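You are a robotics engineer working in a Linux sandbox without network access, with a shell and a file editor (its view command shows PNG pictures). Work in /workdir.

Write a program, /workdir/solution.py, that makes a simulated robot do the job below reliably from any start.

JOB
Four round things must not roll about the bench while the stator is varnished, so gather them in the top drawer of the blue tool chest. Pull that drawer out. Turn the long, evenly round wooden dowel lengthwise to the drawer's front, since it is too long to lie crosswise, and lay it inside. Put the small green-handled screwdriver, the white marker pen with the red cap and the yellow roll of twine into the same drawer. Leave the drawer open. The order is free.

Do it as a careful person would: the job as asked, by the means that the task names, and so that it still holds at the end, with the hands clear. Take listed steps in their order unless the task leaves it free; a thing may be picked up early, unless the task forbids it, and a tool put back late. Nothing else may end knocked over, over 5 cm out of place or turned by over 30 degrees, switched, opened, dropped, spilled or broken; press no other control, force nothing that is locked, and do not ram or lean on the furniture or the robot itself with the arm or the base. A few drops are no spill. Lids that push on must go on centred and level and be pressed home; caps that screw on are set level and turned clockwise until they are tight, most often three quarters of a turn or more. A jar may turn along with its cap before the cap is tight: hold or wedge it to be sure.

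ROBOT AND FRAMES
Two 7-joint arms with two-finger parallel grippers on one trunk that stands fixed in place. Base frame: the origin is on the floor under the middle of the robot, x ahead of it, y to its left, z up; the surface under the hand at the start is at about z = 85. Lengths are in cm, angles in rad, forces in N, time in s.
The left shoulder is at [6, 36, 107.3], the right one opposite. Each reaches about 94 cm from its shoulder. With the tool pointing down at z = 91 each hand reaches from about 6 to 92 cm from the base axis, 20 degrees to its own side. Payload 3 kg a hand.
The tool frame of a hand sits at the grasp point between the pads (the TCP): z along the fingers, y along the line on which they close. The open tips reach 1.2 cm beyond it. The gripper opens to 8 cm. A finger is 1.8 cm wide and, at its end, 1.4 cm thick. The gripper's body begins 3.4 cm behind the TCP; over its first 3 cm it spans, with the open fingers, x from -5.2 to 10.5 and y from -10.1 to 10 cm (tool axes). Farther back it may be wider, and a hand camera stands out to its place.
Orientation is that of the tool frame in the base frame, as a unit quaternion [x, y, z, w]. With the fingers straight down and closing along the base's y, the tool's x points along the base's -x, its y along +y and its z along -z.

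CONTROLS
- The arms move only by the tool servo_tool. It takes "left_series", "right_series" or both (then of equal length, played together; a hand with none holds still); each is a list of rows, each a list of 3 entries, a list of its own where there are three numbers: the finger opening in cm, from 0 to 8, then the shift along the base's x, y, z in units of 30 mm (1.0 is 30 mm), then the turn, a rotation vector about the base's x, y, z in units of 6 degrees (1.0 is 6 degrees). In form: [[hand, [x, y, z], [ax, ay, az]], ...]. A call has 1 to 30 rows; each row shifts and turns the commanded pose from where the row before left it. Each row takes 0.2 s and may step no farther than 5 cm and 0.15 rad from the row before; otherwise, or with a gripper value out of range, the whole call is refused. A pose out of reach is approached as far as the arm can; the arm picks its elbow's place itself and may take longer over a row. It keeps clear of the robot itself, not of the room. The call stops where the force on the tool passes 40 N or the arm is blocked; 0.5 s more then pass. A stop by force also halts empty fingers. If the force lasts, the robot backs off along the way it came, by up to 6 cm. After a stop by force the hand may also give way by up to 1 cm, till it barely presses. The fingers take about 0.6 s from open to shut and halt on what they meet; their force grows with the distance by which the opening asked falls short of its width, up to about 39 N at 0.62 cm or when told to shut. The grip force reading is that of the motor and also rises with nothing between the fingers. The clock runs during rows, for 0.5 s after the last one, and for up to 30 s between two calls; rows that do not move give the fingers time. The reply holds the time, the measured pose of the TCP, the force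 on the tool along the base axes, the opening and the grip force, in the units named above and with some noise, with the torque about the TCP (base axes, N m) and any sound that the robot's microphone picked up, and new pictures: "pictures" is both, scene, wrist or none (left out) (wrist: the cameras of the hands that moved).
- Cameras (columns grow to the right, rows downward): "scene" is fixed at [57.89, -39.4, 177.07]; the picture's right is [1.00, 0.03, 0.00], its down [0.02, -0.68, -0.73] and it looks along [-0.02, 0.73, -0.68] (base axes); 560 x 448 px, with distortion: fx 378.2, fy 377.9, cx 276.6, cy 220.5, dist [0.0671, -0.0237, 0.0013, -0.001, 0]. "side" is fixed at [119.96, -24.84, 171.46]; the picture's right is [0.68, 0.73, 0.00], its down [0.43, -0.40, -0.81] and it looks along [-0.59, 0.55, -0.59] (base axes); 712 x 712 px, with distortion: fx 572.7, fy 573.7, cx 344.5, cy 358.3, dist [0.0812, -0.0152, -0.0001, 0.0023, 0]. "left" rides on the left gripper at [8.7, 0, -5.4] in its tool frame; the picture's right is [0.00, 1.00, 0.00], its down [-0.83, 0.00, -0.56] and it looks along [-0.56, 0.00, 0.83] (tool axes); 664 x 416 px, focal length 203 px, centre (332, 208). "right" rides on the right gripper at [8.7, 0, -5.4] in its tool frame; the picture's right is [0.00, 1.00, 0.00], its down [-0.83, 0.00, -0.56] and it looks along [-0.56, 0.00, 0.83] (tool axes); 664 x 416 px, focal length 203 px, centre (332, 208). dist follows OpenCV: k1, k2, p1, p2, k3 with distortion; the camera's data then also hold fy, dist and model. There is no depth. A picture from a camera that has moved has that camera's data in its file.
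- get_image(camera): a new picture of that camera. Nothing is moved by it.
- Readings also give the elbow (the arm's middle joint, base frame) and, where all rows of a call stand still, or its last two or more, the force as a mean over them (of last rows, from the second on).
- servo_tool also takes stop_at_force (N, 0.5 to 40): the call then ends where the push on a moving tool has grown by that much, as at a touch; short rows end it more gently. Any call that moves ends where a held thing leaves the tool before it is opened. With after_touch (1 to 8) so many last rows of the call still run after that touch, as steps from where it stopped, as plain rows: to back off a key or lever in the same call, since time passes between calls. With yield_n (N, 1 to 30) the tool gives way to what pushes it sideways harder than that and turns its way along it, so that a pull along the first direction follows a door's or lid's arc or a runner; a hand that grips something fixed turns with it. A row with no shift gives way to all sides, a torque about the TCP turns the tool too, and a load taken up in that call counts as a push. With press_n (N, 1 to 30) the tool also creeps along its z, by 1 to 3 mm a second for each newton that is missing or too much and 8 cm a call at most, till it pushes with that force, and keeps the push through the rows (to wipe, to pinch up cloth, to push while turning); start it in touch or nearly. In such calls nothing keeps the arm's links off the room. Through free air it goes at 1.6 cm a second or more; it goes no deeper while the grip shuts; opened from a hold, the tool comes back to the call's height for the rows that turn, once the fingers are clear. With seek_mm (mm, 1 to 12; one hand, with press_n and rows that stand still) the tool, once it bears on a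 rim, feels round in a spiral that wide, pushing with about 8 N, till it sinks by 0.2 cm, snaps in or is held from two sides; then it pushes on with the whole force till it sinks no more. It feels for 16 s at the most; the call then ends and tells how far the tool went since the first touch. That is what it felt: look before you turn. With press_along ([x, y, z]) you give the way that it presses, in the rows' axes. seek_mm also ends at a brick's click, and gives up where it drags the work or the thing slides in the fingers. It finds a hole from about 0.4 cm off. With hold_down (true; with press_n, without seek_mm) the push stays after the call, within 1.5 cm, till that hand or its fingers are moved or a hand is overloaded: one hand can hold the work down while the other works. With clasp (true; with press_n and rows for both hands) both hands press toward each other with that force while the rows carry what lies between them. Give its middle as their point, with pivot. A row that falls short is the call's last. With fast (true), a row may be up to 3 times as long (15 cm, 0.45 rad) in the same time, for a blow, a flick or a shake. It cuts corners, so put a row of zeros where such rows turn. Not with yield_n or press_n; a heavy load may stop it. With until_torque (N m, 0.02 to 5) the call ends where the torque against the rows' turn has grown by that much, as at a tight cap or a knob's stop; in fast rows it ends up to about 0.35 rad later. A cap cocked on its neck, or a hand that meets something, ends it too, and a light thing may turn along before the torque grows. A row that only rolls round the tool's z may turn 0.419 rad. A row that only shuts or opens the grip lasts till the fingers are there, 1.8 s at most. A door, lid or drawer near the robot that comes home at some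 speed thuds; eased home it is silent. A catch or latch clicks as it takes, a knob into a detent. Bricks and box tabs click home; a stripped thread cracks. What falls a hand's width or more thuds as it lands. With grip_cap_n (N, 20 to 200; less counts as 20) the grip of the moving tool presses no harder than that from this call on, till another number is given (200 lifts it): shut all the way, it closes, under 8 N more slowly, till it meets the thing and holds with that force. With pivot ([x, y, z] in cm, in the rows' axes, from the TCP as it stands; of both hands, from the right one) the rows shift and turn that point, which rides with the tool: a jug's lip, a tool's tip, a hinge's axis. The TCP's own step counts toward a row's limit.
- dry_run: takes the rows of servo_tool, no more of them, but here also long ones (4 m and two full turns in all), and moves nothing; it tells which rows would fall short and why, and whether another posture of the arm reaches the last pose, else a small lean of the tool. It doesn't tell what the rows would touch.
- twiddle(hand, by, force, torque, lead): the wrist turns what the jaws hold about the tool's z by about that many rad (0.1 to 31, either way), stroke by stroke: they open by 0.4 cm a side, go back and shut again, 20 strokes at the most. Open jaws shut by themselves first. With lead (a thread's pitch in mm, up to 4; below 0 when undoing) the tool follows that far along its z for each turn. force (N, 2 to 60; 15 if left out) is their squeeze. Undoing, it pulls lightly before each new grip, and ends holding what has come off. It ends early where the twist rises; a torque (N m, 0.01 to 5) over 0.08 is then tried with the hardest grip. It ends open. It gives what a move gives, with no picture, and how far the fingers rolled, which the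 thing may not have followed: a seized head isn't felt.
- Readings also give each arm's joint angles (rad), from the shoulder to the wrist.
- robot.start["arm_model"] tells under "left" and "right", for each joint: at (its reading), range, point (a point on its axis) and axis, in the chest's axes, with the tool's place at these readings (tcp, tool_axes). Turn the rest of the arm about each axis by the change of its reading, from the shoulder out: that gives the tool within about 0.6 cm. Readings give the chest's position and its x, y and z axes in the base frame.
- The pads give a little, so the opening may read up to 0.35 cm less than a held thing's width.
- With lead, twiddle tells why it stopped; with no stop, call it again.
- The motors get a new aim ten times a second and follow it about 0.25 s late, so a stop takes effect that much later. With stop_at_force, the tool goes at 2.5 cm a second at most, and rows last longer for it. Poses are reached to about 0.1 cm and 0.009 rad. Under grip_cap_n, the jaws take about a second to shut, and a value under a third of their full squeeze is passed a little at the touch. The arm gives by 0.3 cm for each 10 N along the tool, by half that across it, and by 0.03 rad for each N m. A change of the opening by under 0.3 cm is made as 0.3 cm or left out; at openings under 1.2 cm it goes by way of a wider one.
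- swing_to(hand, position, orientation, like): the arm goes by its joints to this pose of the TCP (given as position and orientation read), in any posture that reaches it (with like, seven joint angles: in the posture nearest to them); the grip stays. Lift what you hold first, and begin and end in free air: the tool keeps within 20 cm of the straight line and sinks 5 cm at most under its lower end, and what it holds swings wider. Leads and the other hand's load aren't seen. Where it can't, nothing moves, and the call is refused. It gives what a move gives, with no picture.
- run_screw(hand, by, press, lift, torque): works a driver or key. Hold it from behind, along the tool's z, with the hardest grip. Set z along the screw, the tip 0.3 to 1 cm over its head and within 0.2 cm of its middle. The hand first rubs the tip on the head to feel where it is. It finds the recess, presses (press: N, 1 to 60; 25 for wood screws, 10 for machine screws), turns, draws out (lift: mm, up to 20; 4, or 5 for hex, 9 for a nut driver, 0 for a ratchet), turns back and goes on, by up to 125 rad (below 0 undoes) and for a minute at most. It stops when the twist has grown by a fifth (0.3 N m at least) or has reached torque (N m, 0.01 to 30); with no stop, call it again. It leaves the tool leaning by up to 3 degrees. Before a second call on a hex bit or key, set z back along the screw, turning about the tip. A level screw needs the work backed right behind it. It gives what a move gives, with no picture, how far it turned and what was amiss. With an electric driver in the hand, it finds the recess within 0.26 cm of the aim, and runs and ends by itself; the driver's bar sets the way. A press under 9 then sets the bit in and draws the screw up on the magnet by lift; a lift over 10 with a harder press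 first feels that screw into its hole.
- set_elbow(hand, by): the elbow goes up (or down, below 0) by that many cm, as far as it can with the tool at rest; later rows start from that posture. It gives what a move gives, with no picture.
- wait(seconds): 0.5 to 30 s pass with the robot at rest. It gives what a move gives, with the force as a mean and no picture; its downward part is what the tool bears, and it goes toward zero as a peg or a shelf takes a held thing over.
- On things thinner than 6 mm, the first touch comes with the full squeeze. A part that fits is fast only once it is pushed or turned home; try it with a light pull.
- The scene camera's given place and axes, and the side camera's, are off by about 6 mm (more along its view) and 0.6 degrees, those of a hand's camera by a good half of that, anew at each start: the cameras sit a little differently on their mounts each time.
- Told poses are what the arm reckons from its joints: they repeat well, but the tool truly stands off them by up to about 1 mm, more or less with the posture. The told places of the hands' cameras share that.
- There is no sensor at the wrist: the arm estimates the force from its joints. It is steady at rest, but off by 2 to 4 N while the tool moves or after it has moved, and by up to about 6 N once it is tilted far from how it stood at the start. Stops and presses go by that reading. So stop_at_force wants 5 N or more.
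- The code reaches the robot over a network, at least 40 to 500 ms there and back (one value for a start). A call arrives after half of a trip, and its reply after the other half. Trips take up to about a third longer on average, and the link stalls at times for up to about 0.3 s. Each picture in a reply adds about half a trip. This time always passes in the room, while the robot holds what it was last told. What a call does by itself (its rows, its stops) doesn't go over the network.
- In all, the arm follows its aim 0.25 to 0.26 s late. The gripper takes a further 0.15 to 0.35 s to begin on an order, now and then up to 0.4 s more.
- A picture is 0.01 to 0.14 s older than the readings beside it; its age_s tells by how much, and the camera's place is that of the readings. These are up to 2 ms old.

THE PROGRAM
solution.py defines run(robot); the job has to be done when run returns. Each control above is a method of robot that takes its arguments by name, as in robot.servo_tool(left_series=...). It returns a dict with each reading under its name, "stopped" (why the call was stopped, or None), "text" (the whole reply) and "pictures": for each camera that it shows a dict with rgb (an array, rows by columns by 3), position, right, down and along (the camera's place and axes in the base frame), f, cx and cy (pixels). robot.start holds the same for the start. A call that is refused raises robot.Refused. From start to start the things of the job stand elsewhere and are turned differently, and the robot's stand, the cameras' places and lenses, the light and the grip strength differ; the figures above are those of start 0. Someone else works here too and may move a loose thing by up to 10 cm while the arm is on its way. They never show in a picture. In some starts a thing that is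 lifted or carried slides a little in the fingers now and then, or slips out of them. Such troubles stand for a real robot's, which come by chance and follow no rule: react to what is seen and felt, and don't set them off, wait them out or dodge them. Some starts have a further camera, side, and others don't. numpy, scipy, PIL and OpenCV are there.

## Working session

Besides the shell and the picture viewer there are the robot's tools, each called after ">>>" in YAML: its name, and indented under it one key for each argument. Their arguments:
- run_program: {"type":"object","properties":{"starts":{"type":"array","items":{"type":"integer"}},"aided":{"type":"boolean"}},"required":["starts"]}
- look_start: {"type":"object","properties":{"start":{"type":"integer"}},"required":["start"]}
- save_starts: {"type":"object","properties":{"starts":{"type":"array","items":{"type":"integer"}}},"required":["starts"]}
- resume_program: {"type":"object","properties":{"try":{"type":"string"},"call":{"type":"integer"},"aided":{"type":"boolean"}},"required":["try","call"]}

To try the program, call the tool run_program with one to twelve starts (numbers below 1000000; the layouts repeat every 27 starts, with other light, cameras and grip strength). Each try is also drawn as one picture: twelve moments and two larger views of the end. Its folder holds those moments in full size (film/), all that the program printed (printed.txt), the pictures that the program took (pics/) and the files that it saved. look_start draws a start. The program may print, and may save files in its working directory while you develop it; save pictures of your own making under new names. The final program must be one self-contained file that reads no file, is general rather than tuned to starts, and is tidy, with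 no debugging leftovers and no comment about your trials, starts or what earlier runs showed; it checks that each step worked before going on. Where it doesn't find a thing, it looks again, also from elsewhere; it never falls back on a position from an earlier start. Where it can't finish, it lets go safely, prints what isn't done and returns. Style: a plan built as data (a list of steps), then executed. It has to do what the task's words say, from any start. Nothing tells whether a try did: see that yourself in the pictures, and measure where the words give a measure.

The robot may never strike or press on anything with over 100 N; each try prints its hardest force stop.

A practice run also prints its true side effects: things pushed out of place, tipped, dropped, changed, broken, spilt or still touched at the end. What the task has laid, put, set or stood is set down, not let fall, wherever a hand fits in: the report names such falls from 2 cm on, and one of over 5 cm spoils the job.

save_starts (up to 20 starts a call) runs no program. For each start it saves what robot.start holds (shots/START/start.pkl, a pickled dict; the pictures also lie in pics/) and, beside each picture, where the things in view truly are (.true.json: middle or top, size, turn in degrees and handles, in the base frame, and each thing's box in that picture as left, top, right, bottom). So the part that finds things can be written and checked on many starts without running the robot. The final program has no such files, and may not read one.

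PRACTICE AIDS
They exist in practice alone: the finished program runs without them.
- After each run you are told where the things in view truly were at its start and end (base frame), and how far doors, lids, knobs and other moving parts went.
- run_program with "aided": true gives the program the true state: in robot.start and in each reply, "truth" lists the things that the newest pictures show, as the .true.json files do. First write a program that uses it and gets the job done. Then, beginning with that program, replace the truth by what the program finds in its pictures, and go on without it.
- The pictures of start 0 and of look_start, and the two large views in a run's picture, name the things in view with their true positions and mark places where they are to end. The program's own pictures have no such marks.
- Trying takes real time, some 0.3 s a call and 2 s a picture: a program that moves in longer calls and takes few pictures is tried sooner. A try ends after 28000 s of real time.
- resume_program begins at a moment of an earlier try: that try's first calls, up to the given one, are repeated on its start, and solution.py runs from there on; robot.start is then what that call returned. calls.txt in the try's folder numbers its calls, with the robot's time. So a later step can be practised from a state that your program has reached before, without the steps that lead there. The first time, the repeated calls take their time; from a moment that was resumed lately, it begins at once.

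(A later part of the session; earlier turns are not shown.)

```bash
cd /workdir/dev && cat build.sh && wc -l p*.py && cat p0_head.py p3_arm.py
```

```text
#!/bin/bash
cd /workdir/dev
cat p0_head.py p1_view.py p2_find.py p3_arm.py p4_plan.py p5_job.py > clean.py
if [ "$1" = final ]; then cp clean.py ../solution.py; else cat clean.py p9_debug.py > ../solution.py; fi
python -m pyflakes clean.py 2>/dev/null; python -c "import ast;ast.parse(open('/workdir/solution.py').read())"; wc -l clean.py
  148 p0_head.py
  258 p1_view.py
  365 p2_find.py
  118 p3_arm.py
  276 p4_plan.py
  264 p5_job.py
   97 p9_debug.py
 1526 total
"""Gather the dowel, the screwdriver, the marker and the twine in the top drawer of the tool chest.

The left arm does the work and its hand camera does the seeing; the right arm is parked aside.
Lengths are in cm, forces in N, and everything is in the base frame unless it says otherwise.
"""
import copy
import heapq
from dataclasses import dataclass, replace
from functools import lru_cache, partial
from itertools import product
from typing import Callable

import cv2
import numpy as np
from scipy import ndimage, optimize
from scipy.spatial.transform import Rotation

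UP = np.array([0.0, 0.0, 1.0])
BENCH_Z = 85.0
CARRY_Z = BENCH_Z + 35.0
CAMERA_IN_TOOL = np.array([8.7, 0.0, -5.4])
TOOL_IN_CAMERA = np.array([[0, 1, 0], [-0.828, 0, -0.561], [-0.561, 0, 0.828]])
WIDE_OPEN = 8.0


class Trouble(Exception):
    """A step did not work out."""


# ---------------------------------------------------------------- geometry

def unit(v):
    v = np.asarray(v, float)
    return v / np.linalg.norm(v)


def heading(angle):
    return np.array([np.cos(angle), np.sin(angle), 0.0])


def bearing(v):
    return float(np.arctan2(v[1], v[0]))


def wrap(angle):
    return (angle + np.pi) % (2 * np.pi) - np.pi


def turn(axis, angle):
    return cv2.Rodrigues(np.asarray(axis, float) * angle)[0]


def turn_between(a, b):
    """The rotation vector that takes frame a to frame b."""
    return Rotation.from_matrix(b @ a.T).as_rotvec()


def frame(z, x):
    z = unit(z)
    x = unit(x - z * (x @ z))
    return np.column_stack([x, np.cross(z, x), z])


def pointing_down(camera_side, lean=0.0):
    """Fingers down with the camera toward camera_side, the fingertips leaning that way by lean."""
    return frame(-UP * np.cos(lean) + camera_side * np.sin(lean), camera_side)


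def at_height(p, z):
    return np.array([p[0], p[1], z])


@dataclass(frozen=True, eq=False)
class Pose:
    """A place and orientation of the tool."""
    position: np.ndarray
    axes: np.ndarray

    def shifted(self, shift):
        return Pose(self.position + shift, self.axes)

    def at_height(self, z):
        return Pose(at_height(self.position, z), self.axes)

    def backed(self, distance):
        return self.shifted(-distance * self.axes[:, 2])

    def turned(self, rotation, about):
        return Pose(about + rotation @ (self.position - about), rotation @ self.axes)

    def world(self, points):
        return self.position + points @ self.axes.T

    def carry(self, held):
        """A thing given in tool axes, in the base frame."""
        return held.moved(self.position, self.axes)

    def take(self, thing):
        """A thing given in the base frame, in tool axes."""
        return thing.moved(-self.position @ self.axes, self.axes.T)

    def near(self, other, distance, angle):
        return (np.linalg.norm(self.position - other.position) < distance
                and np.linalg.norm(turn_between(self.axes, other.axes)) < angle)


def box_points(box, step):
    """Points on the faces of a box given as (low, high) for each of its three axes."""
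    axes = [np.linspace(lo, hi, max(2, int(np.ceil((hi - lo) / step)) + 1)) for lo, hi in box]
    points = np.array(list(product(*axes)))
    return points[np.isclose(points[:, :, None], np.array(box)).any(axis=(1, 2))]


def box_distance(points, box):
    beyond = [np.maximum(lo - points[..., i], points[..., i] - hi) for i, (lo, hi) in enumerate(box)]
    return np.sqrt(sum(np.maximum(d, 0) ** 2 for d in beyond)) + np.minimum(np.max(beyond, axis=0), 0)


# ---------------------------------------------------------------- the hand's shape, in tool axes

FINGERTIP = 1.2
PALM = 3.4
HAND_BOXES = [
    ((-2.1, 2.1), (-10.2, 10.2), (-6.0, -PALM)),
    ((-3.0, 3.0), (-10.2, 10.2), (-11.0, -6.0)),
    ((-5.4, -3.0), (-1.8, 1.8), (-7.8, -4.2)),
    ((7.3, 11.3), (-1.8, 1.8), (-8.0, -4.5)),
    ((3.0, 7.3), (-1.8, 1.8), (-9.5, -6.5)),
    ((-3.0, 3.0), (-9.8, 9.8), (-15.5, -11.0)),
]


def finger_boxes(gap):
    boxes = []
    for width, inner, outer, depth in ((0.9, 0.0, 1.45, (-0.7, FINGERTIP)), (1.0, 0.3, 1.8, (-1.7, -0.7)),
                                       (1.1, 0.6, 2.1, (-2.9, -1.7)), (1.1, 0.8, 2.6, (-PALM, -2.9))):
        boxes.append(((-width, width), (gap / 2 + inner, gap / 2 + outer), depth))
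        boxes.append(((-width, width), (-gap / 2 - outer, -gap / 2 - inner), depth))
    return boxes


BODY_POINTS = np.vstack([box_points(box, 1.1) for box in HAND_BOXES])


@lru_cache(maxsize=None)
def finger_points(gap):
    return np.vstack([box_points(box, 0.7) for box in finger_boxes(gap)])



# ---------------------------------------------------------------- moving

class Arm:
    """One arm, moved along straight lines from pose to pose."""

    TWIST_RANGE = np.radians([-196, 106])
    WRIST_RANGE = np.array([22.0, 70.0])

    def __init__(self, robot, side):
        self.robot, self.side = robot, side
        self.shoulder = np.array([6.0, 36.0 if side == "left" else -36.0, 107.3])
        self.opening = WIDE_OPEN
        self.mounting_error = np.zeros(6)
        self.read(robot.start)
        self.home, self.home_joints = self.pose, list(robot.start[f"{side}_joint angles"])

    def read(self, reply):
        self.reply = reply
        self.pose = Pose(np.array(reply[f"{self.side}_position"], float),
                         Rotation.from_quat(reply[f"{self.side}_orientation"]).as_matrix())
        self.gap = float(reply[f"{self.side}_finger_gap"])

    def twist(self, pose):
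        """The camera's side of the hand, as an angle from the way back to the shoulder."""
        middle = self.TWIST_RANGE.mean()
        return wrap(bearing(pose.axes[:, 0]) - bearing(self.shoulder - pose.position) - middle) + middle

    def wrist(self, pose):
        """About where the forearm ends."""
        joint = pose.backed(21.0).position
        return joint + 8.8 * frame(pose.axes[:, 2], self.shoulder - joint)[:, 0]

    def slack(self, pose):
        """How far the pose is within the arm's limits: 1 is well within, below 0 is beyond."""
        twist, stretch = self.twist(pose), np.linalg.norm(self.wrist(pose) - self.shoulder)
        return min(1, (twist - self.TWIST_RANGE[0]) / 0.3, (self.TWIST_RANGE[1] - twist) / 0.3,
                   (stretch - self.WRIST_RANGE[0]) / 3, (self.WRIST_RANGE[1] - stretch) / 3)

    def within_reach(self, pose, margin=3.0):
        """The pose, shifted level toward or away from the shoulder till it is that far within reach."""
        inward = unit(at_height(self.shoulder - pose.position, 0))
        for _ in range(20):
            stretch = np.linalg.norm(self.wrist(pose) - self.shoulder)
            pose = pose.shifted(inward * (stretch - np.clip(stretch, *(self.WRIST_RANGE + [margin, -margin]))))
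        return pose

    def spheres(self, pose):
        """Centres and radii of spheres round the wrist and the forearm."""
        wrist = self.wrist(pose)
        centres = [pose.backed(d).position for d in (15, 19, 23, 27)]
        centres += [wrist + d * unit(self.shoulder + 10 * UP - wrist) for d in (0, 7, 14)]
        return np.array(centres), np.array([4.8] * 4 + [7.0] * 3)

    def between(self, path, step, angle_step):
        """The path in small steps, turning the way round that the wrist allows."""
        poses = [path[0]]
        for a, b in zip(path, path[1:]):
            yaw = self.twist(b) - self.twist(a) + wrap(bearing(self.shoulder - b.position)
                                                       - bearing(self.shoulder - a.position))
            tilt, shift = turn_between(a.axes, turn(UP, -yaw) @ b.axes), b.position - a.position
            count = int(max(np.linalg.norm(shift) / step, (abs(yaw) + np.linalg.norm(tilt)) / angle_step)) + 1
            poses += [Pose(a.position + t * shift, turn(UP, t * yaw) @ turn(tilt, t) @ a.axes)
                      for t in np.arange(1, count + 1) / count]
        return poses

    def rows(self, path, step, angle_step):
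        poses = self.between([self.pose, *path], step, angle_step)
        return [[self.opening, ((b.position - a.position) / 3).tolist(),
                 (np.degrees(turn_between(a.axes, b.axes)) / 6).tolist()] for a, b in zip(poses, poses[1:])]

    def play(self, rows, **options):
        """Run the rows; False if they were stopped."""
        for first in range(0, len(rows), 30):
            self.read(self.robot.servo_tool(**{f"{self.side}_series": rows[first:first + 30]}, **options))
            if self.reply["stopped"]:
                return False
            if any("out of reach" in reading for reading in self.reply):
                raise Trouble(f"a pose is out of the {self.side} arm's reach")
        return True

    def move(self, *path, step=4.0):
        """Go through free air."""
        if not self.play(self.rows(path, step, 0.035 * step)):
            raise Trouble(f"the {self.side} arm was stopped: {self.reply['stopped']}")
        if not self.pose.near(path[-1], 1.5, 0.1):
            raise Trouble(f"the {self.side} arm did not reach its pose")

    def feel(self, *path, force=6.0, step=0.4):
        """Go slowly, till the end of the path or a touch; True on a touch."""
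        return not self.play(self.rows(path, step, 0.06 * step), stop_at_force=force)

    def raise_elbow(self):
        self.read(self.robot.set_elbow(hand=self.side, by=30))

    def go_home(self):
        """Return to the pose and the posture of the start, which has the elbow up."""
        self.move(self.home)
        self.raise_elbow()
        self.read(self.robot.swing_to(hand=self.side, position=self.home.position.tolist(), like=self.home_joints,
                                      orientation=Rotation.from_matrix(self.home.axes).as_quat().tolist()))

    def wait(self, seconds):
        self.read(self.robot.wait(seconds=seconds))

    def grip(self, opening, **options):
        self.opening = float(np.clip(opening, 0, WIDE_OPEN))
        self.play([[self.opening, [0, 0, 0], [0, 0, 0]]] * 3, **options)

    def look(self):
        picture = self.robot.get_image(camera=self.side)["pictures"][self.side]
        return View(picture, self.gap, self.mounting_error)

    def look_from(self, pose):
        self.opening = WIDE_OPEN
        self.move(self.within_reach(pose))
        return self.look()
```

```bash
cd /workdir/dev && cat p4_plan.py
```

```text
# ---------------------------------------------------------------- choosing grasps and places

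LEAST_CLEARANCE = 0.35
RELEASE_PLAY = 0.8
REGRASP_COST = 6.0


def cheapest(candidates, *surcharges, limit=np.inf):
    """Yield (cost, item) from the cheapest on. Each surcharge is asked only when needed; None rules an item out."""
    heap = [(cost, order, 0, item) for order, (cost, item) in enumerate(candidates)]
    heapq.heapify(heap)
    while heap and heap[0][0] < limit:
        cost, order, stage, item = heapq.heappop(heap)
        if stage == len(surcharges):
            yield cost, item
        elif (extra := surcharges[stage](item)) is not None:
            heapq.heappush(heap, (cost + extra, order, stage + 1, item))


def tightness(clearance, wanted, weight):
    return None if clearance < LEAST_CLEARANCE else weight * max(0.0, 1 - clearance / wanted) ** 2


@dataclass(frozen=True)
class Grasp:
    """A way to take a thing: where along it, with the camera toward which end, and how the hand is turned."""
    along: float
    way: int
    pitch: float
    roll: float
    skew: float
    play: float
    run_up: float

    def opening(self, kind):
        width = (2 * kind.radius_at(self.along) + 1.8 * abs(np.sin(self.skew))) / np.cos(self.skew)
        return round(min(WIDE_OPEN, width + self.play), 1)

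    def pose(self, thing, floor_z):
        """The pose that reaches as far round the thing as the floor lets the fingertips."""
        lengthwise = self.way * turn(UP, self.skew) @ thing.axis
        axes = turn(lengthwise, self.roll) @ pointing_down(lengthwise, self.pitch)
        pose = Pose(thing.at(self.along), axes)
        lowest = pose.world(finger_points(self.opening(thing.kind)))[:, 2].min()
        return pose.backed(max(0.0, (floor_z + 0.2 - lowest) / -axes[2, 2]))

    def held(self, thing, pose):
        """The thing in tool axes once the fingers have shut on it."""
        return pose.take(replace(thing, axis=turn(UP, self.skew) @ thing.axis,
                                 middle=thing.at(self.along) - self.along * turn(UP, self.skew) @ thing.axis))


def grasp_candidates(kind):
    places = kind.best_grip + np.array([0, -1, 1, -2, 2, -3.5, 3.5, -5, 5, 7.5, 10, 12.5])
    for along, way, pitch, roll, skew, play, run_up in product(
            places[np.abs(places) < kind.half_length - 1], (-1, 1), np.radians([0, -15, 15, -30, 30, -45, 45]),
            np.radians([0, -12, 12, -24, 24]), np.radians([0, -18, 18, -35, 35]), (3.0, 1.6), (7.0, 18.0)):
        cost = 0.4 * abs(along - kind.best_grip) + 4 * abs(pitch) + 6 * abs(roll) + 7 * abs(skew)
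        cost += 0.8 * (play < 2) + 0.3 * (run_up > 10) + 6 * (not kind.grips[0] <= along <= kind.grips[1])
        if cost < 16 and not (skew and kind is TWINE):
            yield cost, Grasp(along, way, pitch, roll, skew, play, run_up)


@dataclass(frozen=True)
class Spot:
    """Where a thing is meant to lie in the drawer: how far behind the front wall, and where along it."""
    behind: float
    along: float
    lengthwise: bool


SPOTS = {SCREWDRIVER: Spot(10.0, -17.0, False), MARKER: Spot(7.8, -12.3, False),
         TWINE: Spot(11.0, -6.3, False), DOWEL: Spot(4.7, 6.5, True)}


def lying_in_drawer(kind, chest, behind, along, angle):
    return Thing(kind, chest.world(chest.front_wall - behind, along, Chest.FLOOR + kind.radius),
                 heading(chest.angle + angle))


class Planner:
    """Chooses paths that keep the hand and its load clear of what is known to be there."""

    def __init__(self, arm, chest, relief, others, bad_poses):
        self.arm, self.chest, self.relief, self.others, self.bad_poses = arm, chest, relief, others, bad_poses
        self.place_costs = {}

    def distance(self, points):
        """Distance from all but the floors. Flat clutter counts as soft: it is only worth avoiding."""
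        distance = self.relief.distance(points) - 0.3
        low = points[:, 2] < BENCH_Z + 3.2
        distance[low] = np.maximum(distance[low] + 1.2, LEAST_CLEARANCE)
        for thing in self.others:
            near = np.abs(points[:, 2] - thing.middle[2]) < thing.kind.radius + 3
            distance[near] = np.minimum(distance[near], thing.distance(points[near]))
        return np.minimum(distance, self.chest_distance(points))

    def chest_distance(self, points):
        distance = self.chest.local(points)[:, 0] - self.chest.drawn - Chest.PULL_REACH
        near = distance < 10
        if near.any():
            distance[near] = self.chest.distance(points[near], floor=False)
        return distance

    def clearance(self, poses, opening, held=None, distance=None):
        """The least distance of the hand, the wrist and the load from anything, over the poses."""
        distance = distance or self.distance
        shape = np.vstack([BODY_POINTS, finger_points(opening)] + ([held.skin()] if held else []))
        least = np.inf
        for pose in poses:
            centres, radii = self.arm.spheres(pose)
            points = pose.world(shape)
            least = min(least, distance(points).min(), (distance(centres) - radii).min(),
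                        points[:len(BODY_POINTS), 2].min() - BENCH_Z)
            if least < LEAST_CLEARANCE:
                break
        return least

    def strain(self, path):
        """The cost of coming near the arm's limits or near a pose that has failed before."""
        slack = min(self.arm.slack(pose) for pose in path)
        if slack < 0:
            return None
        return 1.5 * (1 - slack) + 4 * sum(path[0].near(bad, 1.3, 0.2) for bad in self.bad_poses)

    def way_up(self, pose, held, run_up):
        """From a pose at the bench to the carrying height, round the open drawer if that is overhead."""
        path = [pose, pose.backed(run_up)]
        local = self.chest.local(path[-1].world(np.vstack([BODY_POINTS, held.skin()])))
        beneath = (np.abs(local[:, 1]) < Chest.HALF_WIDTH + 2) & (local[:, 2] < Chest.PANEL_TOP + 2)
        outward = self.chest.drawn + Chest.PULL_REACH + 2.5 - local[beneath, 0].min(initial=np.inf)
        if outward > 0:
            path.append(path[-1].shifted(outward * self.chest.out))
        path.append(path[-1].at_height(max(path[-1].position[2], BENCH_Z + 25)))
        return path + [self.arm.within_reach(path[-1].at_height(CARRY_Z))]

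    def grasp_path(self, thing, grasp, floor_z):
        """The path from the grasp up to the carrying height, and the thing as it will be held."""
        pose = grasp.pose(thing, floor_z)
        held = grasp.held(thing, pose)
        if floor_z > BENCH_Z + 1:
            return [pose, pose.backed(grasp.run_up), pose.backed(grasp.run_up).at_height(CARRY_Z)], held
        return self.way_up(pose, held, grasp.run_up), held

    def grasp_cost(self, thing, grasp, floor_z):
        pose = grasp.pose(thing, floor_z)
        if np.linalg.norm(thing.at(grasp.along) - pose.position) > 0.85 or self.arm.slack(pose) < 0:
            return None
        if thing.distance(pose.world(BODY_POINTS)).min() < LEAST_CLEARANCE:
            return None
        return tightness(self.clearance([pose], grasp.opening(thing.kind)), 2.0, 9)

    def lifting_cost(self, thing, grasp, floor_z):
        path, held = self.grasp_path(thing, grasp, floor_z)
        poses, opening = self.arm.between(path, 4.0, 0.2), grasp.opening(thing.kind)
        if min(self.clearance(poses[1:2], opening), self.clearance(poses[2:], opening, held)) < LEAST_CLEARANCE:
            return None
        return self.strain(path)

    def stowing_cost(self, thing, grasp, floor_z):
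        """What it costs to get the thing into the drawer once it is held that way."""
        key = (grasp.along, grasp.way, grasp.pitch)
        if key not in self.place_costs:
            self.place_costs[key] = REGRASP_COST
            if thing.kind.grips[0] <= grasp.along <= thing.kind.grips[1]:
                held = grasp.held(thing, grasp.pose(thing, floor_z))
                self.place_costs[key] = next(self.drawer_paths(held, REGRASP_COST), (REGRASP_COST,))[0]
        return self.place_costs[key]

    def grasp(self, thing, floor_z):
        """The best grasp, and whether the thing can go from it straight into the drawer."""
        surcharges = [partial(cost, thing, floor_z=floor_z)
                      for cost in (self.grasp_cost, self.stowing_cost, self.lifting_cost)]
        for _, grasp in cheapest(grasp_candidates(thing.kind), *surcharges):
            return grasp, self.stowing_cost(thing, grasp, floor_z) < REGRASP_COST
        raise Trouble(f"there is no room to grasp the {thing.kind.name}")

    @staticmethod
    def laying_pose(held, middle, axis, roll=0.0):
        """The pose of the hand that lays the thing level at that place."""
        axes = turn(axis, roll) @ frame(axis, -UP) @ frame(held.axis, UP).T
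        return Pose(middle - axes @ held.middle, axes)

    def way_in(self, pose, held):
        """From a pose on the drawer's floor back up. An end that goes under the chest's top slides in first."""
        path = [pose, pose.shifted(0.9 * UP)]
        thing = path[-1].carry(held)
        way = -1 if thing.axis @ self.chest.out > 0 else 1
        inward, nose = way * thing.axis, thing.at(way * thing.kind.half_length)
        under, slope = 1.1 - self.chest.local(nose)[0], -inward @ self.chest.out
        if under > 0.4 and slope > 0.5:
            dip = thing.kind.radius - thing.kind.radius_at(way * thing.kind.half_length)
            for tilt, back in ((0.29, 0.6), (0.37, under / slope)):
                tilted = path[1].turned(turn(np.cross(UP, inward), tilt), nose)
                path.append(tilted.shifted(-back * inward - dip * UP))
        return path + [path[-1].at_height(CARRY_Z + path[-1].position[2] - path[1].position[2])]

    def drawer_paths(self, held, limit=20.0):
        """Yield (cost, path from the drawer's floor upward) for the ways to lay the held thing in the drawer."""
        kind, chest, spot = held.kind, self.chest, SPOTS[held.kind]
        opening = round(2 * kind.radius + RELEASE_PLAY, 1)
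        reserved = [lying_in_drawer(thing.kind, chest, SPOTS[thing.kind].behind, SPOTS[thing.kind].along,
                                    np.pi / (2 if SPOTS[thing.kind].lengthwise else 1))
                    for thing in self.others if thing.middle[2] < chest.floor_z]

        def path_for(behind, along, angle, roll):
            thing = lying_in_drawer(kind, chest, behind, along, angle)
            return self.way_in(self.laying_pose(held, thing.middle, thing.axis, roll), held)

        def path_cost(path, distance):
            clearance = self.clearance(path[:1], opening, held, distance)
            if clearance >= LEAST_CLEARANCE:
                poses = self.arm.between(path[1:-1], 1.5, 0.1) + path[-1:]
                clearance = min(clearance, self.clearance(poses, opening - RELEASE_PLAY, held, distance))
            if path[0].world(finger_points(opening))[:, 2].min() < chest.floor_z - 0.3:
                return None
            return tightness(clearance, 1.0, 8)

        @lru_cache(maxsize=None)
        def cost_in_empty_drawer(behind, angle, roll):
            return path_cost(path_for(behind, 0.0, angle, roll), self.chest_distance)

        @lru_cache(maxsize=None)
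        def cost_of_room(behind, along, angle):
            skin = lying_in_drawer(kind, chest, behind, along, angle).skin()
            if any(thing.distance(skin).min() < LEAST_CLEARANCE for thing in self.others):
                return None
            return sum(4 * np.clip(0.7 - thing.distance(skin).min(), 0, 1) for thing in reserved)

        def cost_among_contents(place):
            path = path_for(*place)
            strain = self.strain(path)
            cost = None if strain is None else path_cost(path, self.distance)
            return None if cost is None else strain + cost - cost_in_empty_drawer(place[0], *place[2:])

        candidates = []
        for angle, roll in product(np.radians(range(0, 360, 10)), (0.0, -0.17, 0.17) if kind is TWINE else (0.0,)):
            askew = np.arcsin(abs(np.cos(angle) if spot.lengthwise else np.sin(angle)))
            if not spot.lengthwise or askew < 0.2:
                deep, wide = kind.half_length * np.abs(heading(angle)[:2])
                depths, places = spot.behind + np.arange(-16, 16, 0.4), spot.along + np.arange(-35, 35, 0.7)
                for behind, along in product(depths[(depths > deep + 0.4) & (depths < Chest.INNER_DEPTH - deep - 0.4)],
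                                             places[np.abs(places) < Chest.INNER_HALF_WIDTH - wide - 1.4]):
                    cost = 0.3 * abs(behind - spot.behind) + 0.25 * abs(along - spot.along)
                    candidates.append((cost + (30 if spot.lengthwise else 3) * askew + 5 * abs(roll),
                                       (behind, along, angle, roll)))
        for cost, place in cheapest(candidates, lambda place: cost_in_empty_drawer(place[0], *place[2:]),
                                    lambda place: cost_of_room(*place[:3]), cost_among_contents, limit=limit):
            yield cost, path_for(*place)

    def bench_path(self, held, found_at):
        """The path from a free place of the bench upward, for laying the thing where it is easy to take anew."""
        kind = held.kind
        easy = Grasp(kind.best_grip, -1, 0.0, 0.0, 0.0, 3.0, 7.0)
        opening = easy.opening(kind)

        def path_for(thing):
            return self.way_up(self.laying_pose(held, thing.middle, thing.axis), held, 7.0)

        def cost(thing):
            path = path_for(thing)
            costs = [self.strain(path), self.strain([easy.pose(thing, BENCH_Z)]),
                     self.grasp_cost(thing, easy, BENCH_Z)]
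            if None not in costs:
                costs.append(tightness(self.clearance(self.arm.between(path, 4.0, 0.2), opening, held), 4.0, 9))
            return None if None in costs else sum(costs)

        candidates = []
        for share, along, angle in product(np.arange(0.1, 0.8, 0.1), (-24, -8, 8, 24), np.radians(range(0, 360, 20))):
            middle = at_height(found_at + share * (self.chest.world(0, along, 0) - found_at), BENCH_Z + kind.radius)
            candidates.append((abs(share - 0.35), Thing(kind, middle, heading(angle))))
        for _, thing in cheapest(candidates, cost):
            return path_for(thing)
        raise Trouble(f"there is no free place to put the {kind.name} down")
```

```bash
cd /workdir/dev && cat p5_job.py
```

```text
# ---------------------------------------------------------------- the job

# Where the hand stands to survey the bench (x, y), and which way its camera looks (degrees).
SURVEY = [(44, 44, 45), (42, 33, 15), (40, 22, 0), (41, 11, 0), (38, 0, -10), (39, -10, -20), (36, -20, -30),
          (45, -17, -35), (52, -8, -60), (57, 3, -90), (60, 14, -135), (60, 26, -170), (56, 36, -150)]
SURVEY_Z = BENCH_Z + 39.0
RIGHT_ARM_PARKED = np.array([20.0, -58.0, 138.0])
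BENCH_AREA = Grid((60, 15), (42, 65), 0.4)
CLEAR_FIT = 0.5


class Job:
    """The robot, what it has seen so far, and the actions that the plan is made of."""

    def __init__(self, robot):
        self.robot = robot
        self.arm, self.idle_arm = Arm(robot, "left"), Arm(robot, "right")
        self.relief = self.chest = self.held = self.taken_from = None
        self.chest_measured = False
        self.on_bench, self.in_drawer = {}, {}
        self.way_out, self.bad_poses = [], []

    def planner(self, kind):
        others = [thing for things in (self.on_bench, self.in_drawer) for thing in things.values()
                  if thing.kind is not kind]
        return Planner(self.arm, self.chest, self.relief, others, self.bad_poses)

    # ---- looking

    def survey(self):
        """Look over the whole bench for its relief, the chest and the things that are not yet in the drawer."""
        arm = self.arm
        views = [arm.look_from(Pose(np.array([x, y, SURVEY_Z]), pointing_down(-heading(np.radians(degrees)))))
                 for x, y, degrees in SURVEY]
        if not self.chest_measured:
            arm.mounting_error = calibrate(views)
            views = [View(view.picture, view.gap, arm.mounting_error) for view in views]
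            fixed = [View(self.robot.get_image(camera=name)["pictures"][name])
                     for name in self.robot.start["pictures"] if name in ("scene", "side")]
            self.chest = find_chest(fixed + views, np.mean([view.position for view in views], axis=0))
        views = [view.past(self.chest) for view in views]
        relief = Relief(views)
        relief.leave_out(self.chest, 4.0)
        for kind in SPOTS:
            if kind not in self.in_drawer:
                self.on_bench[kind] = thing = find_thing(kind, views, BENCH_AREA, BENCH_Z)
                if thing.fit > CLEAR_FIT:
                    relief.leave_out(thing, 1.2 + 0.5 * kind.radius)
        self.relief = relief

    def look_at_chest(self, spots):
        """Views down onto the chest from spots given in its own axes."""
        return [self.arm.look_from(Pose(self.chest.world(*spot), pointing_down(self.chest.out))) for spot in spots]

    def measure(self):
        chest = measure_chest(self.chest, self.look_at_chest([(22, -4, 42), (14, -16, 46), (12, 2, 42)]))
        if chest.fit < 0.35:
            self.relief = None
            raise Trouble("the tool chest was not seen clearly")
        self.chest, self.chest_measured = chest, True

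    def inspect_drawer(self):
        """See how far the drawer is out and what lies in it."""
        views = self.look_at_chest([(9, -13, 40), (9, 1, 39)])
        drawn = measure_drawer(self.chest, views).drawn
        if abs(drawn - self.chest.drawn) > 1:
            self.chest = replace(self.chest, drawn=min(drawn, Chest.TRAVEL))
        chest = self.chest
        floor = Grid(chest.world(chest.front_wall - 9, 0, 0), (9, Chest.INNER_HALF_WIDTH), 0.3, chest.angle)
        sightings = [find_thing(kind, views, floor, chest.floor_z) for kind in SPOTS]
        self.in_drawer = {thing.kind: thing for thing in sightings if thing.fit > CLEAR_FIT and chest.holds(thing)}
        for kind in self.in_drawer:
            self.on_bench.pop(kind, None)

    def sight_near(self, kind, place):
        """The thing as seen from above that place, from one side or another; None if it is not there."""
        toward_shoulder = unit(at_height(self.arm.shoulder - place, 0))
        for side, back in ((toward_shoulder, 4), (self.chest.out, 10)):
            view = self.arm.look_from(Pose(at_height(place + back * side, CARRY_Z), pointing_down(side)))
            thing = find_thing(kind, [view.past(self.chest)], Grid(place, (18, 18), 0.3), BENCH_Z)
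            if thing.fit > CLEAR_FIT:
                self.on_bench[kind] = thing
                return thing
        return None

    def sight(self, kind):
        thing = kind in self.on_bench and self.sight_near(kind, self.on_bench[kind].middle)
        if not thing:
            self.survey()
            thing = self.sight_near(kind, self.on_bench[kind].middle)
        if not thing:
            raise Trouble(f"the {kind.name} was not found")
        return thing

    # ---- acting

    def park(self):
        self.idle_arm.move(Pose(RIGHT_ARM_PARKED, self.idle_arm.pose.axes))

    def leave(self):
        """Go back up into free air along the way that was noted on coming."""
        while self.way_out:
            self.arm.move(self.way_out[0], step=2.0)
            self.way_out.pop(0)

    def open_drawer(self):
        arm, chest = self.arm, self.chest
        on_pull = Pose(chest.world(chest.drawn + Chest.PULL_REACH - 0.5, 0, Chest.PULL_TOP - Chest.PULL_HEIGHT / 2),
                       frame(-chest.out, -chest.side))
        turning = arm.within_reach(on_pull.backed(Chest.TRAVEL - chest.drawn + 6).at_height(CARRY_Z + 3), 20)
        upright = Pose(turning.position, pointing_down(-chest.side))
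        arm.opening = Chest.PULL_HEIGHT + 1.7
        arm.move(upright, turning, on_pull.backed(9), on_pull.backed(4))
        self.way_out = [on_pull.backed(9), turning, upright]
        if arm.feel(on_pull, force=8):
            self.chest_measured = False
            raise Trouble("the fingers met something in front of the pull")
        start = arm.pose
        arm.grip(0)
        gripped = abs(arm.gap - Chest.PULL_HEIGHT) < 0.6
        if gripped and arm.play(arm.rows([start.backed(Chest.TRAVEL - chest.drawn - 0.8)], 0.5, 0.1),
                                stop_at_force=25, yield_n=8):
            arm.feel(arm.pose.backed(2.0), force=8, step=0.15)
        pulled = (arm.pose.position - start.position) @ chest.out
        self.chest = replace(chest, drawn=min(Chest.TRAVEL, chest.drawn + pulled))
        arm.grip(Chest.PULL_HEIGHT + 1.7)
        self.way_out = [arm.pose.backed(5), turning, upright]
        self.leave()
        arm.go_home()
        self.inspect_drawer()

    def pick(self, kind):
        arm, thing = self.arm, self.sight(kind)
        planner = self.planner(kind)
        grasp = planner.grasp(thing, BENCH_Z)[0]
        path, _ = planner.grasp_path(thing, grasp, BENCH_Z)
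        arm.opening = grasp.opening(kind)
        arm.move(path[-1])
        arm.raise_elbow()
        self.way_out = path[2:]
        if arm.feel(*path[-2:0:-1], force=12, step=1.0):
            self.bad_poses.append(path[0])
            raise Trouble(f"the hand met something on its way to the {kind.name}")
        seen = refine_lying(thing, [arm.look()])
        seen = replace(seen, middle=seen.at(np.clip((thing.middle - seen.middle) @ seen.axis, -1.5, 1.5)))
        if seen.fit < 0.35 or seen.offset_from(thing) > 1.2:
            raise Trouble(f"the {kind.name} has moved")
        path, _ = planner.grasp_path(seen, grasp, BENCH_Z)
        self.way_out = path[1:]
        if arm.feel(path[0].backed(5), path[0]):
            if not arm.pose.near(path[0], 0.6, 0.1):
                self.bad_poses.append(path[0])
                raise Trouble(f"the fingers met something beside the {kind.name}")
            arm.move(arm.pose.shifted(0.2 * UP))
        held = grasp.held(seen, arm.pose)
        arm.grip(0)
        if abs(arm.gap + kind.give - 2 * kind.radius_at(grasp.along)) > 0.7:
            arm.grip(grasp.opening(kind))
            raise Trouble(f"the fingers missed the {kind.name}")
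        self.held, self.taken_from = held, seen.middle
        self.look_at_load()
        self.leave()
        self.look_at_load()

    def look_at_load(self):
        arm = self.arm
        thing, none = arm.pose.carry(self.held), np.zeros(3)
        refine(thing, [arm.look()], [(0.6 * thing.axis, none), (none, 0.06 * arm.pose.axes[:, 1])])

    def lay(self, path):
        """Follow the path down till the held thing lies on its floor, let go and rise."""
        arm, width = self.arm, 2 * self.held.kind.radius
        arm.move(path[-1], step=2.5)
        arm.raise_elbow()
        self.look_at_load()
        self.way_out = path[2:]
        if arm.feel(*path[-2:0:-1], path[0].shifted(0.7 * UP), force=8):
            self.bad_poses.append(path[0])
            raise Trouble(f"the {self.held.kind.name} met something on its way down")
        arm.feel(path[0].shifted(-0.8 * UP), force=5, step=0.12)
        self.look_at_load()
        arm.grip(width + RELEASE_PLAY)
        self.held = None
        self.way_out = [arm.pose.shifted(4 * UP), arm.pose.at_height(CARRY_Z)]
        self.leave()

    def put_down(self):
        kind = self.held.kind
        path = self.planner(kind).bench_path(self.held, self.taken_from)
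        self.on_bench[kind] = path[0].carry(self.held)
        self.lay(path)

    def stow(self, kind):
        for _ in range(3):
            self.pick(kind)
            for _, path in self.planner(kind).drawer_paths(self.held):
                self.lay(path)
                return self.inspect_drawer()
            self.put_down()

    def recover(self):
        """After trouble: get back into free air with nothing in the fingers."""
        self.arm.wait(1.0)
        lost = self.held and self.arm.gap < 0.2
        if lost:
            self.on_bench[self.held.kind] = replace(self.held, middle=at_height(self.arm.pose.position, BENCH_Z))
            self.held = None
        self.leave()
        if self.held:
            self.put_down()
        elif lost:
            self.inspect_drawer()

    def withdraw(self):
        self.inspect_drawer()
        self.arm.move(self.arm.home)


# ---------------------------------------------------------------- the plan

@dataclass(frozen=True)
class Step:
    """One step of the plan. The steps after a needed one wait till it is done."""
    goal: str
    action: Callable[[Job], None]
    done: Callable[[Job], bool]
    needed: bool = False


PLAN = [
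    Step("park the right arm", Job.park,
         lambda job: np.linalg.norm(job.idle_arm.pose.position - RIGHT_ARM_PARKED) < 5, needed=True),
    Step("survey the bench", Job.survey, lambda job: job.relief is not None, needed=True),
    Step("measure the tool chest", Job.measure, lambda job: job.chest_measured, needed=True),
    Step("pull the top drawer out", Job.open_drawer,
         lambda job: job.chest is not None and job.chest.drawn > Chest.TRAVEL - 1, needed=True),
    *[Step(f"lay the {kind.name} in the drawer", partial(Job.stow, kind=kind),
           lambda job, kind=kind: kind in job.in_drawer) for kind in SPOTS],
    Step("take the hands clear", Job.withdraw, lambda job: job.arm.pose.near(job.arm.home, 3, 0.2)),
]
ROUNDS, TRIES_PER_ROUND = 3, 3


def attempt(job, action):
    """Run the action; False if it ran into trouble."""
    try:
        action(job)
    except (Trouble, job.robot.Refused) as trouble:
        print(f"Trouble: {trouble}")
        return False
    return True


def run(robot):
    job = Job(robot)
    for _, (number, step), _ in product(range(ROUNDS), enumerate(PLAN), range(TRIES_PER_ROUND)):
        ready = all(earlier.done(job) for earlier in PLAN[:number] if earlier.needed)
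        if ready and not step.done(job) and not attempt(job, step.action):
            attempt(job, Job.recover)
    for step in PLAN:
        if not step.done(job):
            print(f"Not done: {step.goal}")
```

```bash
cd /workdir/dev && cat p1_view.py
```

```text
# ---------------------------------------------------------------- pictures

# Hue (degrees), chroma and log brightness of a colour, each as the limits (none, full, full, none).
COLOURS = {
    "wood": ((42, 52, 68, 75), (0.11, 0.22, 0.45, 0.6), (-1.9, -1.4, 0.2, 0.5)),
    "yellow": ((62, 71, 102, 115), (0.1, 0.22, 0.7, 0.9), (-1.2, -0.6, 2, 3)),
    "green": ((120, 135, 190, 205), (0.08, 0.22, 8, 9), None),
    "red": ((-30, -18, 20, 32), (0.15, 0.45, 8, 9), None),
    "white": (None, (-2, -1, 0.16, 0.25), (-0.15, 0.2, 2, 3)),
    "blue": ((200, 212, 255, 268), (0.15, 0.4, 8, 9), None),
    "dark": (None, (-2, -1, 0.2, 0.35), (-9, -8, -0.55, -0.25)),
    "metal": (None, (-2, -1, 0.16, 0.25), (-0.7, -0.3, 2, 3)),
}


class Grid:
    """A level grid of cells; rows run along its first axis."""

    def __init__(self, middle, half_size, cell, angle=0.0):
        self.middle = at_height(middle, 0.0)
        self.cell = cell
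        self.axes = np.array([heading(angle), heading(angle + np.pi / 2)])
        self.shape = tuple(int(2 * h / cell) + 1 for h in half_size)
        self.half = (np.array(self.shape) - 1) / 2

    def point(self, index, z):
        return self.middle + (np.asarray(index) - self.half) * self.cell @ self.axes + z * UP

    def index(self, points):
        return (points - self.middle) @ self.axes.T / self.cell + self.half

    def points(self, z):
        return self.point(np.moveaxis(np.indices(self.shape), 0, -1), z)


class View:
    """A picture with its camera. gap is the finger opening if the camera rides on a hand."""

    def __init__(self, picture, gap=None, mounting_error=np.zeros(6)):
        self.picture, self.gap = picture, gap
        self.rgb = np.asarray(picture["rgb"], np.uint8)
        self.told_position = np.array(picture["position"], float)
        told_axes = np.column_stack([picture[k] for k in ("right", "down", "along")])
        self.told_axes = Rotation.from_matrix(told_axes).as_matrix()
        self.remount(mounting_error)
        self.focal = np.array([picture["f"], picture.get("fy", picture["f"])], float)
        self.centre = np.array([picture["cx"], picture["cy"]], float)
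        self.lens = np.array(picture.get("dist", np.zeros(5)), float)
        self.open_view = np.ones(self.rgb.shape[:2], np.uint8)
        if gap is not None:
            self.mask_hand()
        self.features, self.likenesses = None, {}

    def mask_hand(self):
        tool_axes = self.told_axes @ TOOL_IN_CAMERA
        tool = Pose(self.told_position - tool_axes @ CAMERA_IN_TOOL, tool_axes)
        for box in finger_boxes(self.gap) + [((-1.6, 1.6), (-14, 14), (-6, -PALM - 0.5))]:
            self.mask(tool.world(np.array(list(product(*[(lo - 0.25, hi + 0.25) for lo, hi in box])))))

    def mask(self, points):
        """Leave out what a convex body with these points hides."""
        pixels = self.project(points[(points - self.position) @ self.axes[:, 2] > 1])
        if len(pixels):
            cv2.fillConvexPoly(self.open_view, cv2.convexHull(pixels.astype(np.int32)), 0)

    def past(self, chest):
        """The view without the part that the chest hides."""
        view = copy.copy(self)
        view.open_view = self.open_view.copy()
        for box in chest.boxes():
            view.mask(chest.origin + box_points(box, 4.0) @ chest.axes.T)
        return view

    def balanced(self):
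        """The picture scaled so that its large, nearly grey areas are grey and of brightness 1."""
        image = self.rgb.astype(np.float32) + 4
        pixels = image[self.open_view > 0][::7]
        top = pixels.max(axis=1)
        dull = (top - pixels.min(axis=1)) / top
        usable = (top > 70) & (top < 250)
        if usable.sum() < 100:
            return image / 140
        grey = pixels[usable & (dull <= np.percentile(dull[usable], 60))]
        cast = np.median(grey / grey.mean(axis=1, keepdims=True), axis=0)
        return image / (cast * np.median(grey.mean(axis=1))).astype(np.float32)

    def likeness(self, colour):
        """For each pixel, from 0 to 1, how well it fits one of COLOURS."""
        if self.features is None:
            image = cv2.GaussianBlur(self.balanced(), (0, 0), 0.6)
            warm, yellow = np.log(image[..., 0] / image[..., 1]), np.log(image[..., 1] / image[..., 2])
            hue = (np.degrees(np.arctan2(yellow, warm)) + 70) % 360 - 70
            self.features = hue, np.hypot(warm, yellow), np.log(image.mean(axis=2))
        if colour not in self.likenesses:
            fits = [np.interp(feature, limits, [0, 1, 1, 0])
                    for feature, limits in zip(self.features, COLOURS[colour]) if limits]
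            self.likenesses[colour] = np.prod(fits, axis=0).astype(np.float32)
        return self.likenesses[colour]

    def remount(self, error):
        """Apply the mounting error: a shift and a rotation vector, in the camera's own axes."""
        self.position = self.told_position + self.told_axes @ error[:3]
        self.axes = self.told_axes @ cv2.Rodrigues(error[3:])[0]

    def project(self, points):
        seen = (points - self.position) @ self.axes
        flat = seen[..., :2] / np.maximum(seen[..., 2:], 0.1)
        if self.lens.any():
            r2 = np.minimum((flat ** 2).sum(axis=-1, keepdims=True), 2.0)
            flat = flat * (1 + self.lens[0] * r2 + self.lens[1] * r2 ** 2)
        return np.where(seen[..., 2:] > 0.1, flat * self.focal + self.centre, -1e4)

    def on_level(self, pixels, z):
        """Where the rays of these pixels of a hand camera meet the height z."""
        flat = (pixels - self.centre) / self.focal
        rays = np.concatenate([flat, np.ones_like(flat[..., :1])], axis=-1) @ self.axes.T
        return self.position + rays * (z - self.position[2]) / rays[..., 2:]

    def sample(self, image, points):
        """The image's values at a 2-D array of points, and which of the points are in view."""
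        pixels = self.project(points).astype(np.float32)
        values = cv2.remap(image, pixels, None, cv2.INTER_LINEAR)
        return values, cv2.remap(self.open_view, pixels, None, cv2.INTER_NEAREST) > 0

    def grey(self):
        return cv2.cvtColor(self.rgb, cv2.COLOR_RGB2GRAY).astype(np.float32)


def texture(grey, seen, sigma):
    """Local contrast alone, as an 8-bit image."""
    weight = seen.astype(np.float32)

    def mean(image):
        return cv2.GaussianBlur(image * weight, (0, 0), sigma) / (cv2.GaussianBlur(weight, (0, 0), sigma) + 1e-3)

    detail = grey - mean(grey)
    return np.clip(128 + 45 * weight * detail / np.sqrt(mean(detail ** 2) + 9), 0, 255).astype(np.uint8)


def neighbours(views, reach):
    """The pairs of views taken less than reach apart."""
    return [(a, b) for i, a in enumerate(views) for b in views[i + 1:]
            if 4 < np.linalg.norm(a.position - b.position) < reach]


def match_on_bench(a, b):
    """Pixels of the two views that show the same spots of the bench."""
    grid = Grid((a.position + b.position) / 2 + 10 * (a.axes[:, 2] + b.axes[:, 2]), (42, 42), 0.2)
    points = grid.points(BENCH_Z)
    images, common = [], np.ones(grid.shape, bool)
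    for view in (a, b):
        grey, seen = view.sample(view.grey(), points)
        common &= seen & (np.linalg.norm(points - view.position, axis=-1) < 68)
        images.append(texture(cv2.GaussianBlur(grey, (0, 0), 1.0), seen, 6))
    common = cv2.erode(common.astype(np.uint8), np.ones((21, 21), np.uint8))
    spots = cv2.goodFeaturesToTrack(images[0], 400, 0.05, 10, mask=common, blockSize=9)
    if spots is None:
        return np.zeros((0, 2)), np.zeros((0, 2))
    flow = dict(winSize=(21, 21), maxLevel=1)
    there, found, _ = cv2.calcOpticalFlowPyrLK(images[0], images[1], spots, None, **flow)
    back, _, misfit = cv2.calcOpticalFlowPyrLK(images[1], images[0], there, None, **flow)
    good = ((found[:, 0] > 0) & (np.linalg.norm(back - spots, axis=-1)[:, 0] < 0.3) & (misfit[:, 0] < 20)
            & (np.linalg.norm(there - spots, axis=-1)[:, 0] < 7))
    return tuple(view.project(grid.point(cells[good, 0, ::-1], BENCH_Z))
                 for view, cells in ((a, spots), (b, there)))


def calibrate(views):
    """The hand camera's mounting error, from overlapping views of the bench."""
    pairs = [(a, b, *match_on_bench(a, b)) for a, b in neighbours(views, 42)]
    if sum(len(pair[2]) for pair in pairs) < 200:
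        return np.zeros(6)
    spread = np.array([0.3, 0.3, 0.6, 0.006, 0.006, 0.006])

    def gaps(x):
        for view in views:
            view.remount(x * spread)
        return np.concatenate([(a.on_level(pa, BENCH_Z) - b.on_level(pb, BENCH_Z))[:, :2] for a, b, pa, pb in pairs])

    x = np.zeros(6)
    for scale in (0.4, 0.25, 0.15, 0.1, 0.1, 0.1):
        weight = 0.15 / scale / (1 + (gaps(x) ** 2).sum(axis=1, keepdims=True) / scale ** 2)
        x = optimize.least_squares(lambda v: np.append(gaps(v) * weight, v), x, max_nfev=4).x
    return x * spread


def stereo_points(a, b):
    """Points on the surfaces that two views from about the same height both show."""
    base = b.position - a.position
    length, along = np.linalg.norm(base), unit(base)
    axes = frame(-UP + along * along[2], along)
    focal, half, levels = 180.0, 300, 96
    u, v = np.meshgrid(np.arange(-half - levels, half), np.arange(-half, half))
    rays = np.stack([u / focal, v / focal, np.ones(u.shape)], axis=-1) @ axes.T
    images, masks = [], []
    for view in (a, b):
        grey, seen = view.sample(view.grey(), view.position + rays)
        images.append(grey.astype(np.uint8))
        masks.append(ndimage.binary_erosion(seen, iterations=4))
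    least = int(focal * length / (a.position[2] - BENCH_Z + 4))
    matcher = cv2.StereoSGBM_create(least, levels, 5, P1=200, P2=1200, disp12MaxDiff=1, preFilterCap=31,
                                    uniquenessRatio=12, speckleWindowSize=50, speckleRange=1,
                                    mode=cv2.STEREO_SGBM_MODE_HH4)
    shift = matcher.compute(*images).astype(np.float32) / 16
    rows, columns = np.indices(shift.shape, np.float32)
    good = (shift > least + 0.5) & masks[0]
    good &= cv2.remap(masks[1].astype(np.uint8), columns - shift, rows, cv2.INTER_NEAREST) > 0
    left = images[0].astype(np.float32)
    right = cv2.remap(images[1], columns - shift, rows, cv2.INTER_LINEAR).astype(np.float32)
    slopes = [cv2.Sobel(image, cv2.CV_32F, 1, 0) for image in (left, right)]
    cross, power_a, power_b = (cv2.blur(slopes[i] * slopes[j], (5, 5)) for i, j in ((0, 1), (0, 0), (1, 1)))
    good &= cross > 0.65 * np.sqrt((power_a + 150) * (power_b + 150))
    return a.position + rays[good] * (focal * length / shift[good])[:, None]


class Relief:
    """How high things stand above the bench, as far as several pairs of views agree on it."""

    TALLEST = 30

    def __init__(self, views):
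        self.grid = Grid((60, 10), (45, 70), 0.5)
        maps = [self.height_map(stereo_points(*pair)) for a, b in neighbours(views, 19) for pair in ((a, b), (b, a))]
        maps = np.sort(maps + [np.full(self.grid.shape, -9.0)] * 5, axis=0)
        agreed = (maps[4:] - maps[:-4] < 0.4 + 0.08 * maps[4:]) & (maps[2:-2] > 4)
        tall = np.where(agreed, maps[2:-2], 0).max(axis=0)
        count = (maps > -9).sum(axis=0)
        usual = np.take_along_axis(maps, (-1 - count // 2)[None], axis=0)[0] * (count >= 4)
        heights = np.maximum(tall, np.where(usual > 0.8, usual, 0))
        self.heights = ndimage.grey_opening(heights, (2, 2))
        self.field = None

    def height_map(self, points):
        index = np.round(self.grid.index(points)).astype(int)
        heights = points[:, 2] - BENCH_Z
        good = ((index >= 0) & (index < self.grid.shape)).all(axis=1) & (heights < self.TALLEST)
        result = np.full(self.grid.shape, -9.0)
        np.maximum.at(result, tuple(index[good].T), heights[good])
        return result

    def leave_out(self, body, margin):
        """Drop what belongs to a body whose shape is known, and patches that are mere specks or fringes of it."""
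        tops = self.grid.points(BENCH_Z) + self.heights[..., None] * UP
        self.heights[body.distance(tops) < margin] = 0
        patches, count = ndimage.label(self.heights > 0, np.ones((3, 3)))
        apart = body.distance(self.grid.points(BENCH_Z + 2)) > margin + 1
        self.heights[np.bincount(patches[apart], minlength=count + 1)[patches] < 16] = 0
        self.field = None

    def distance(self, points):
        cell = self.grid.cell
        if self.field is None:
            free = np.arange(cell / 2, self.TALLEST + 15, cell) > self.heights[..., None]
            free[0, 0, 0] = False
            self.field = ndimage.distance_transform_edt(free, sampling=cell).astype(np.float32) - cell / 2
        index = np.column_stack([self.grid.index(points), (points[:, 2] - BENCH_Z) / cell - 0.5])
        return ndimage.map_coordinates(self.field, index.T, order=1, mode="nearest")
```

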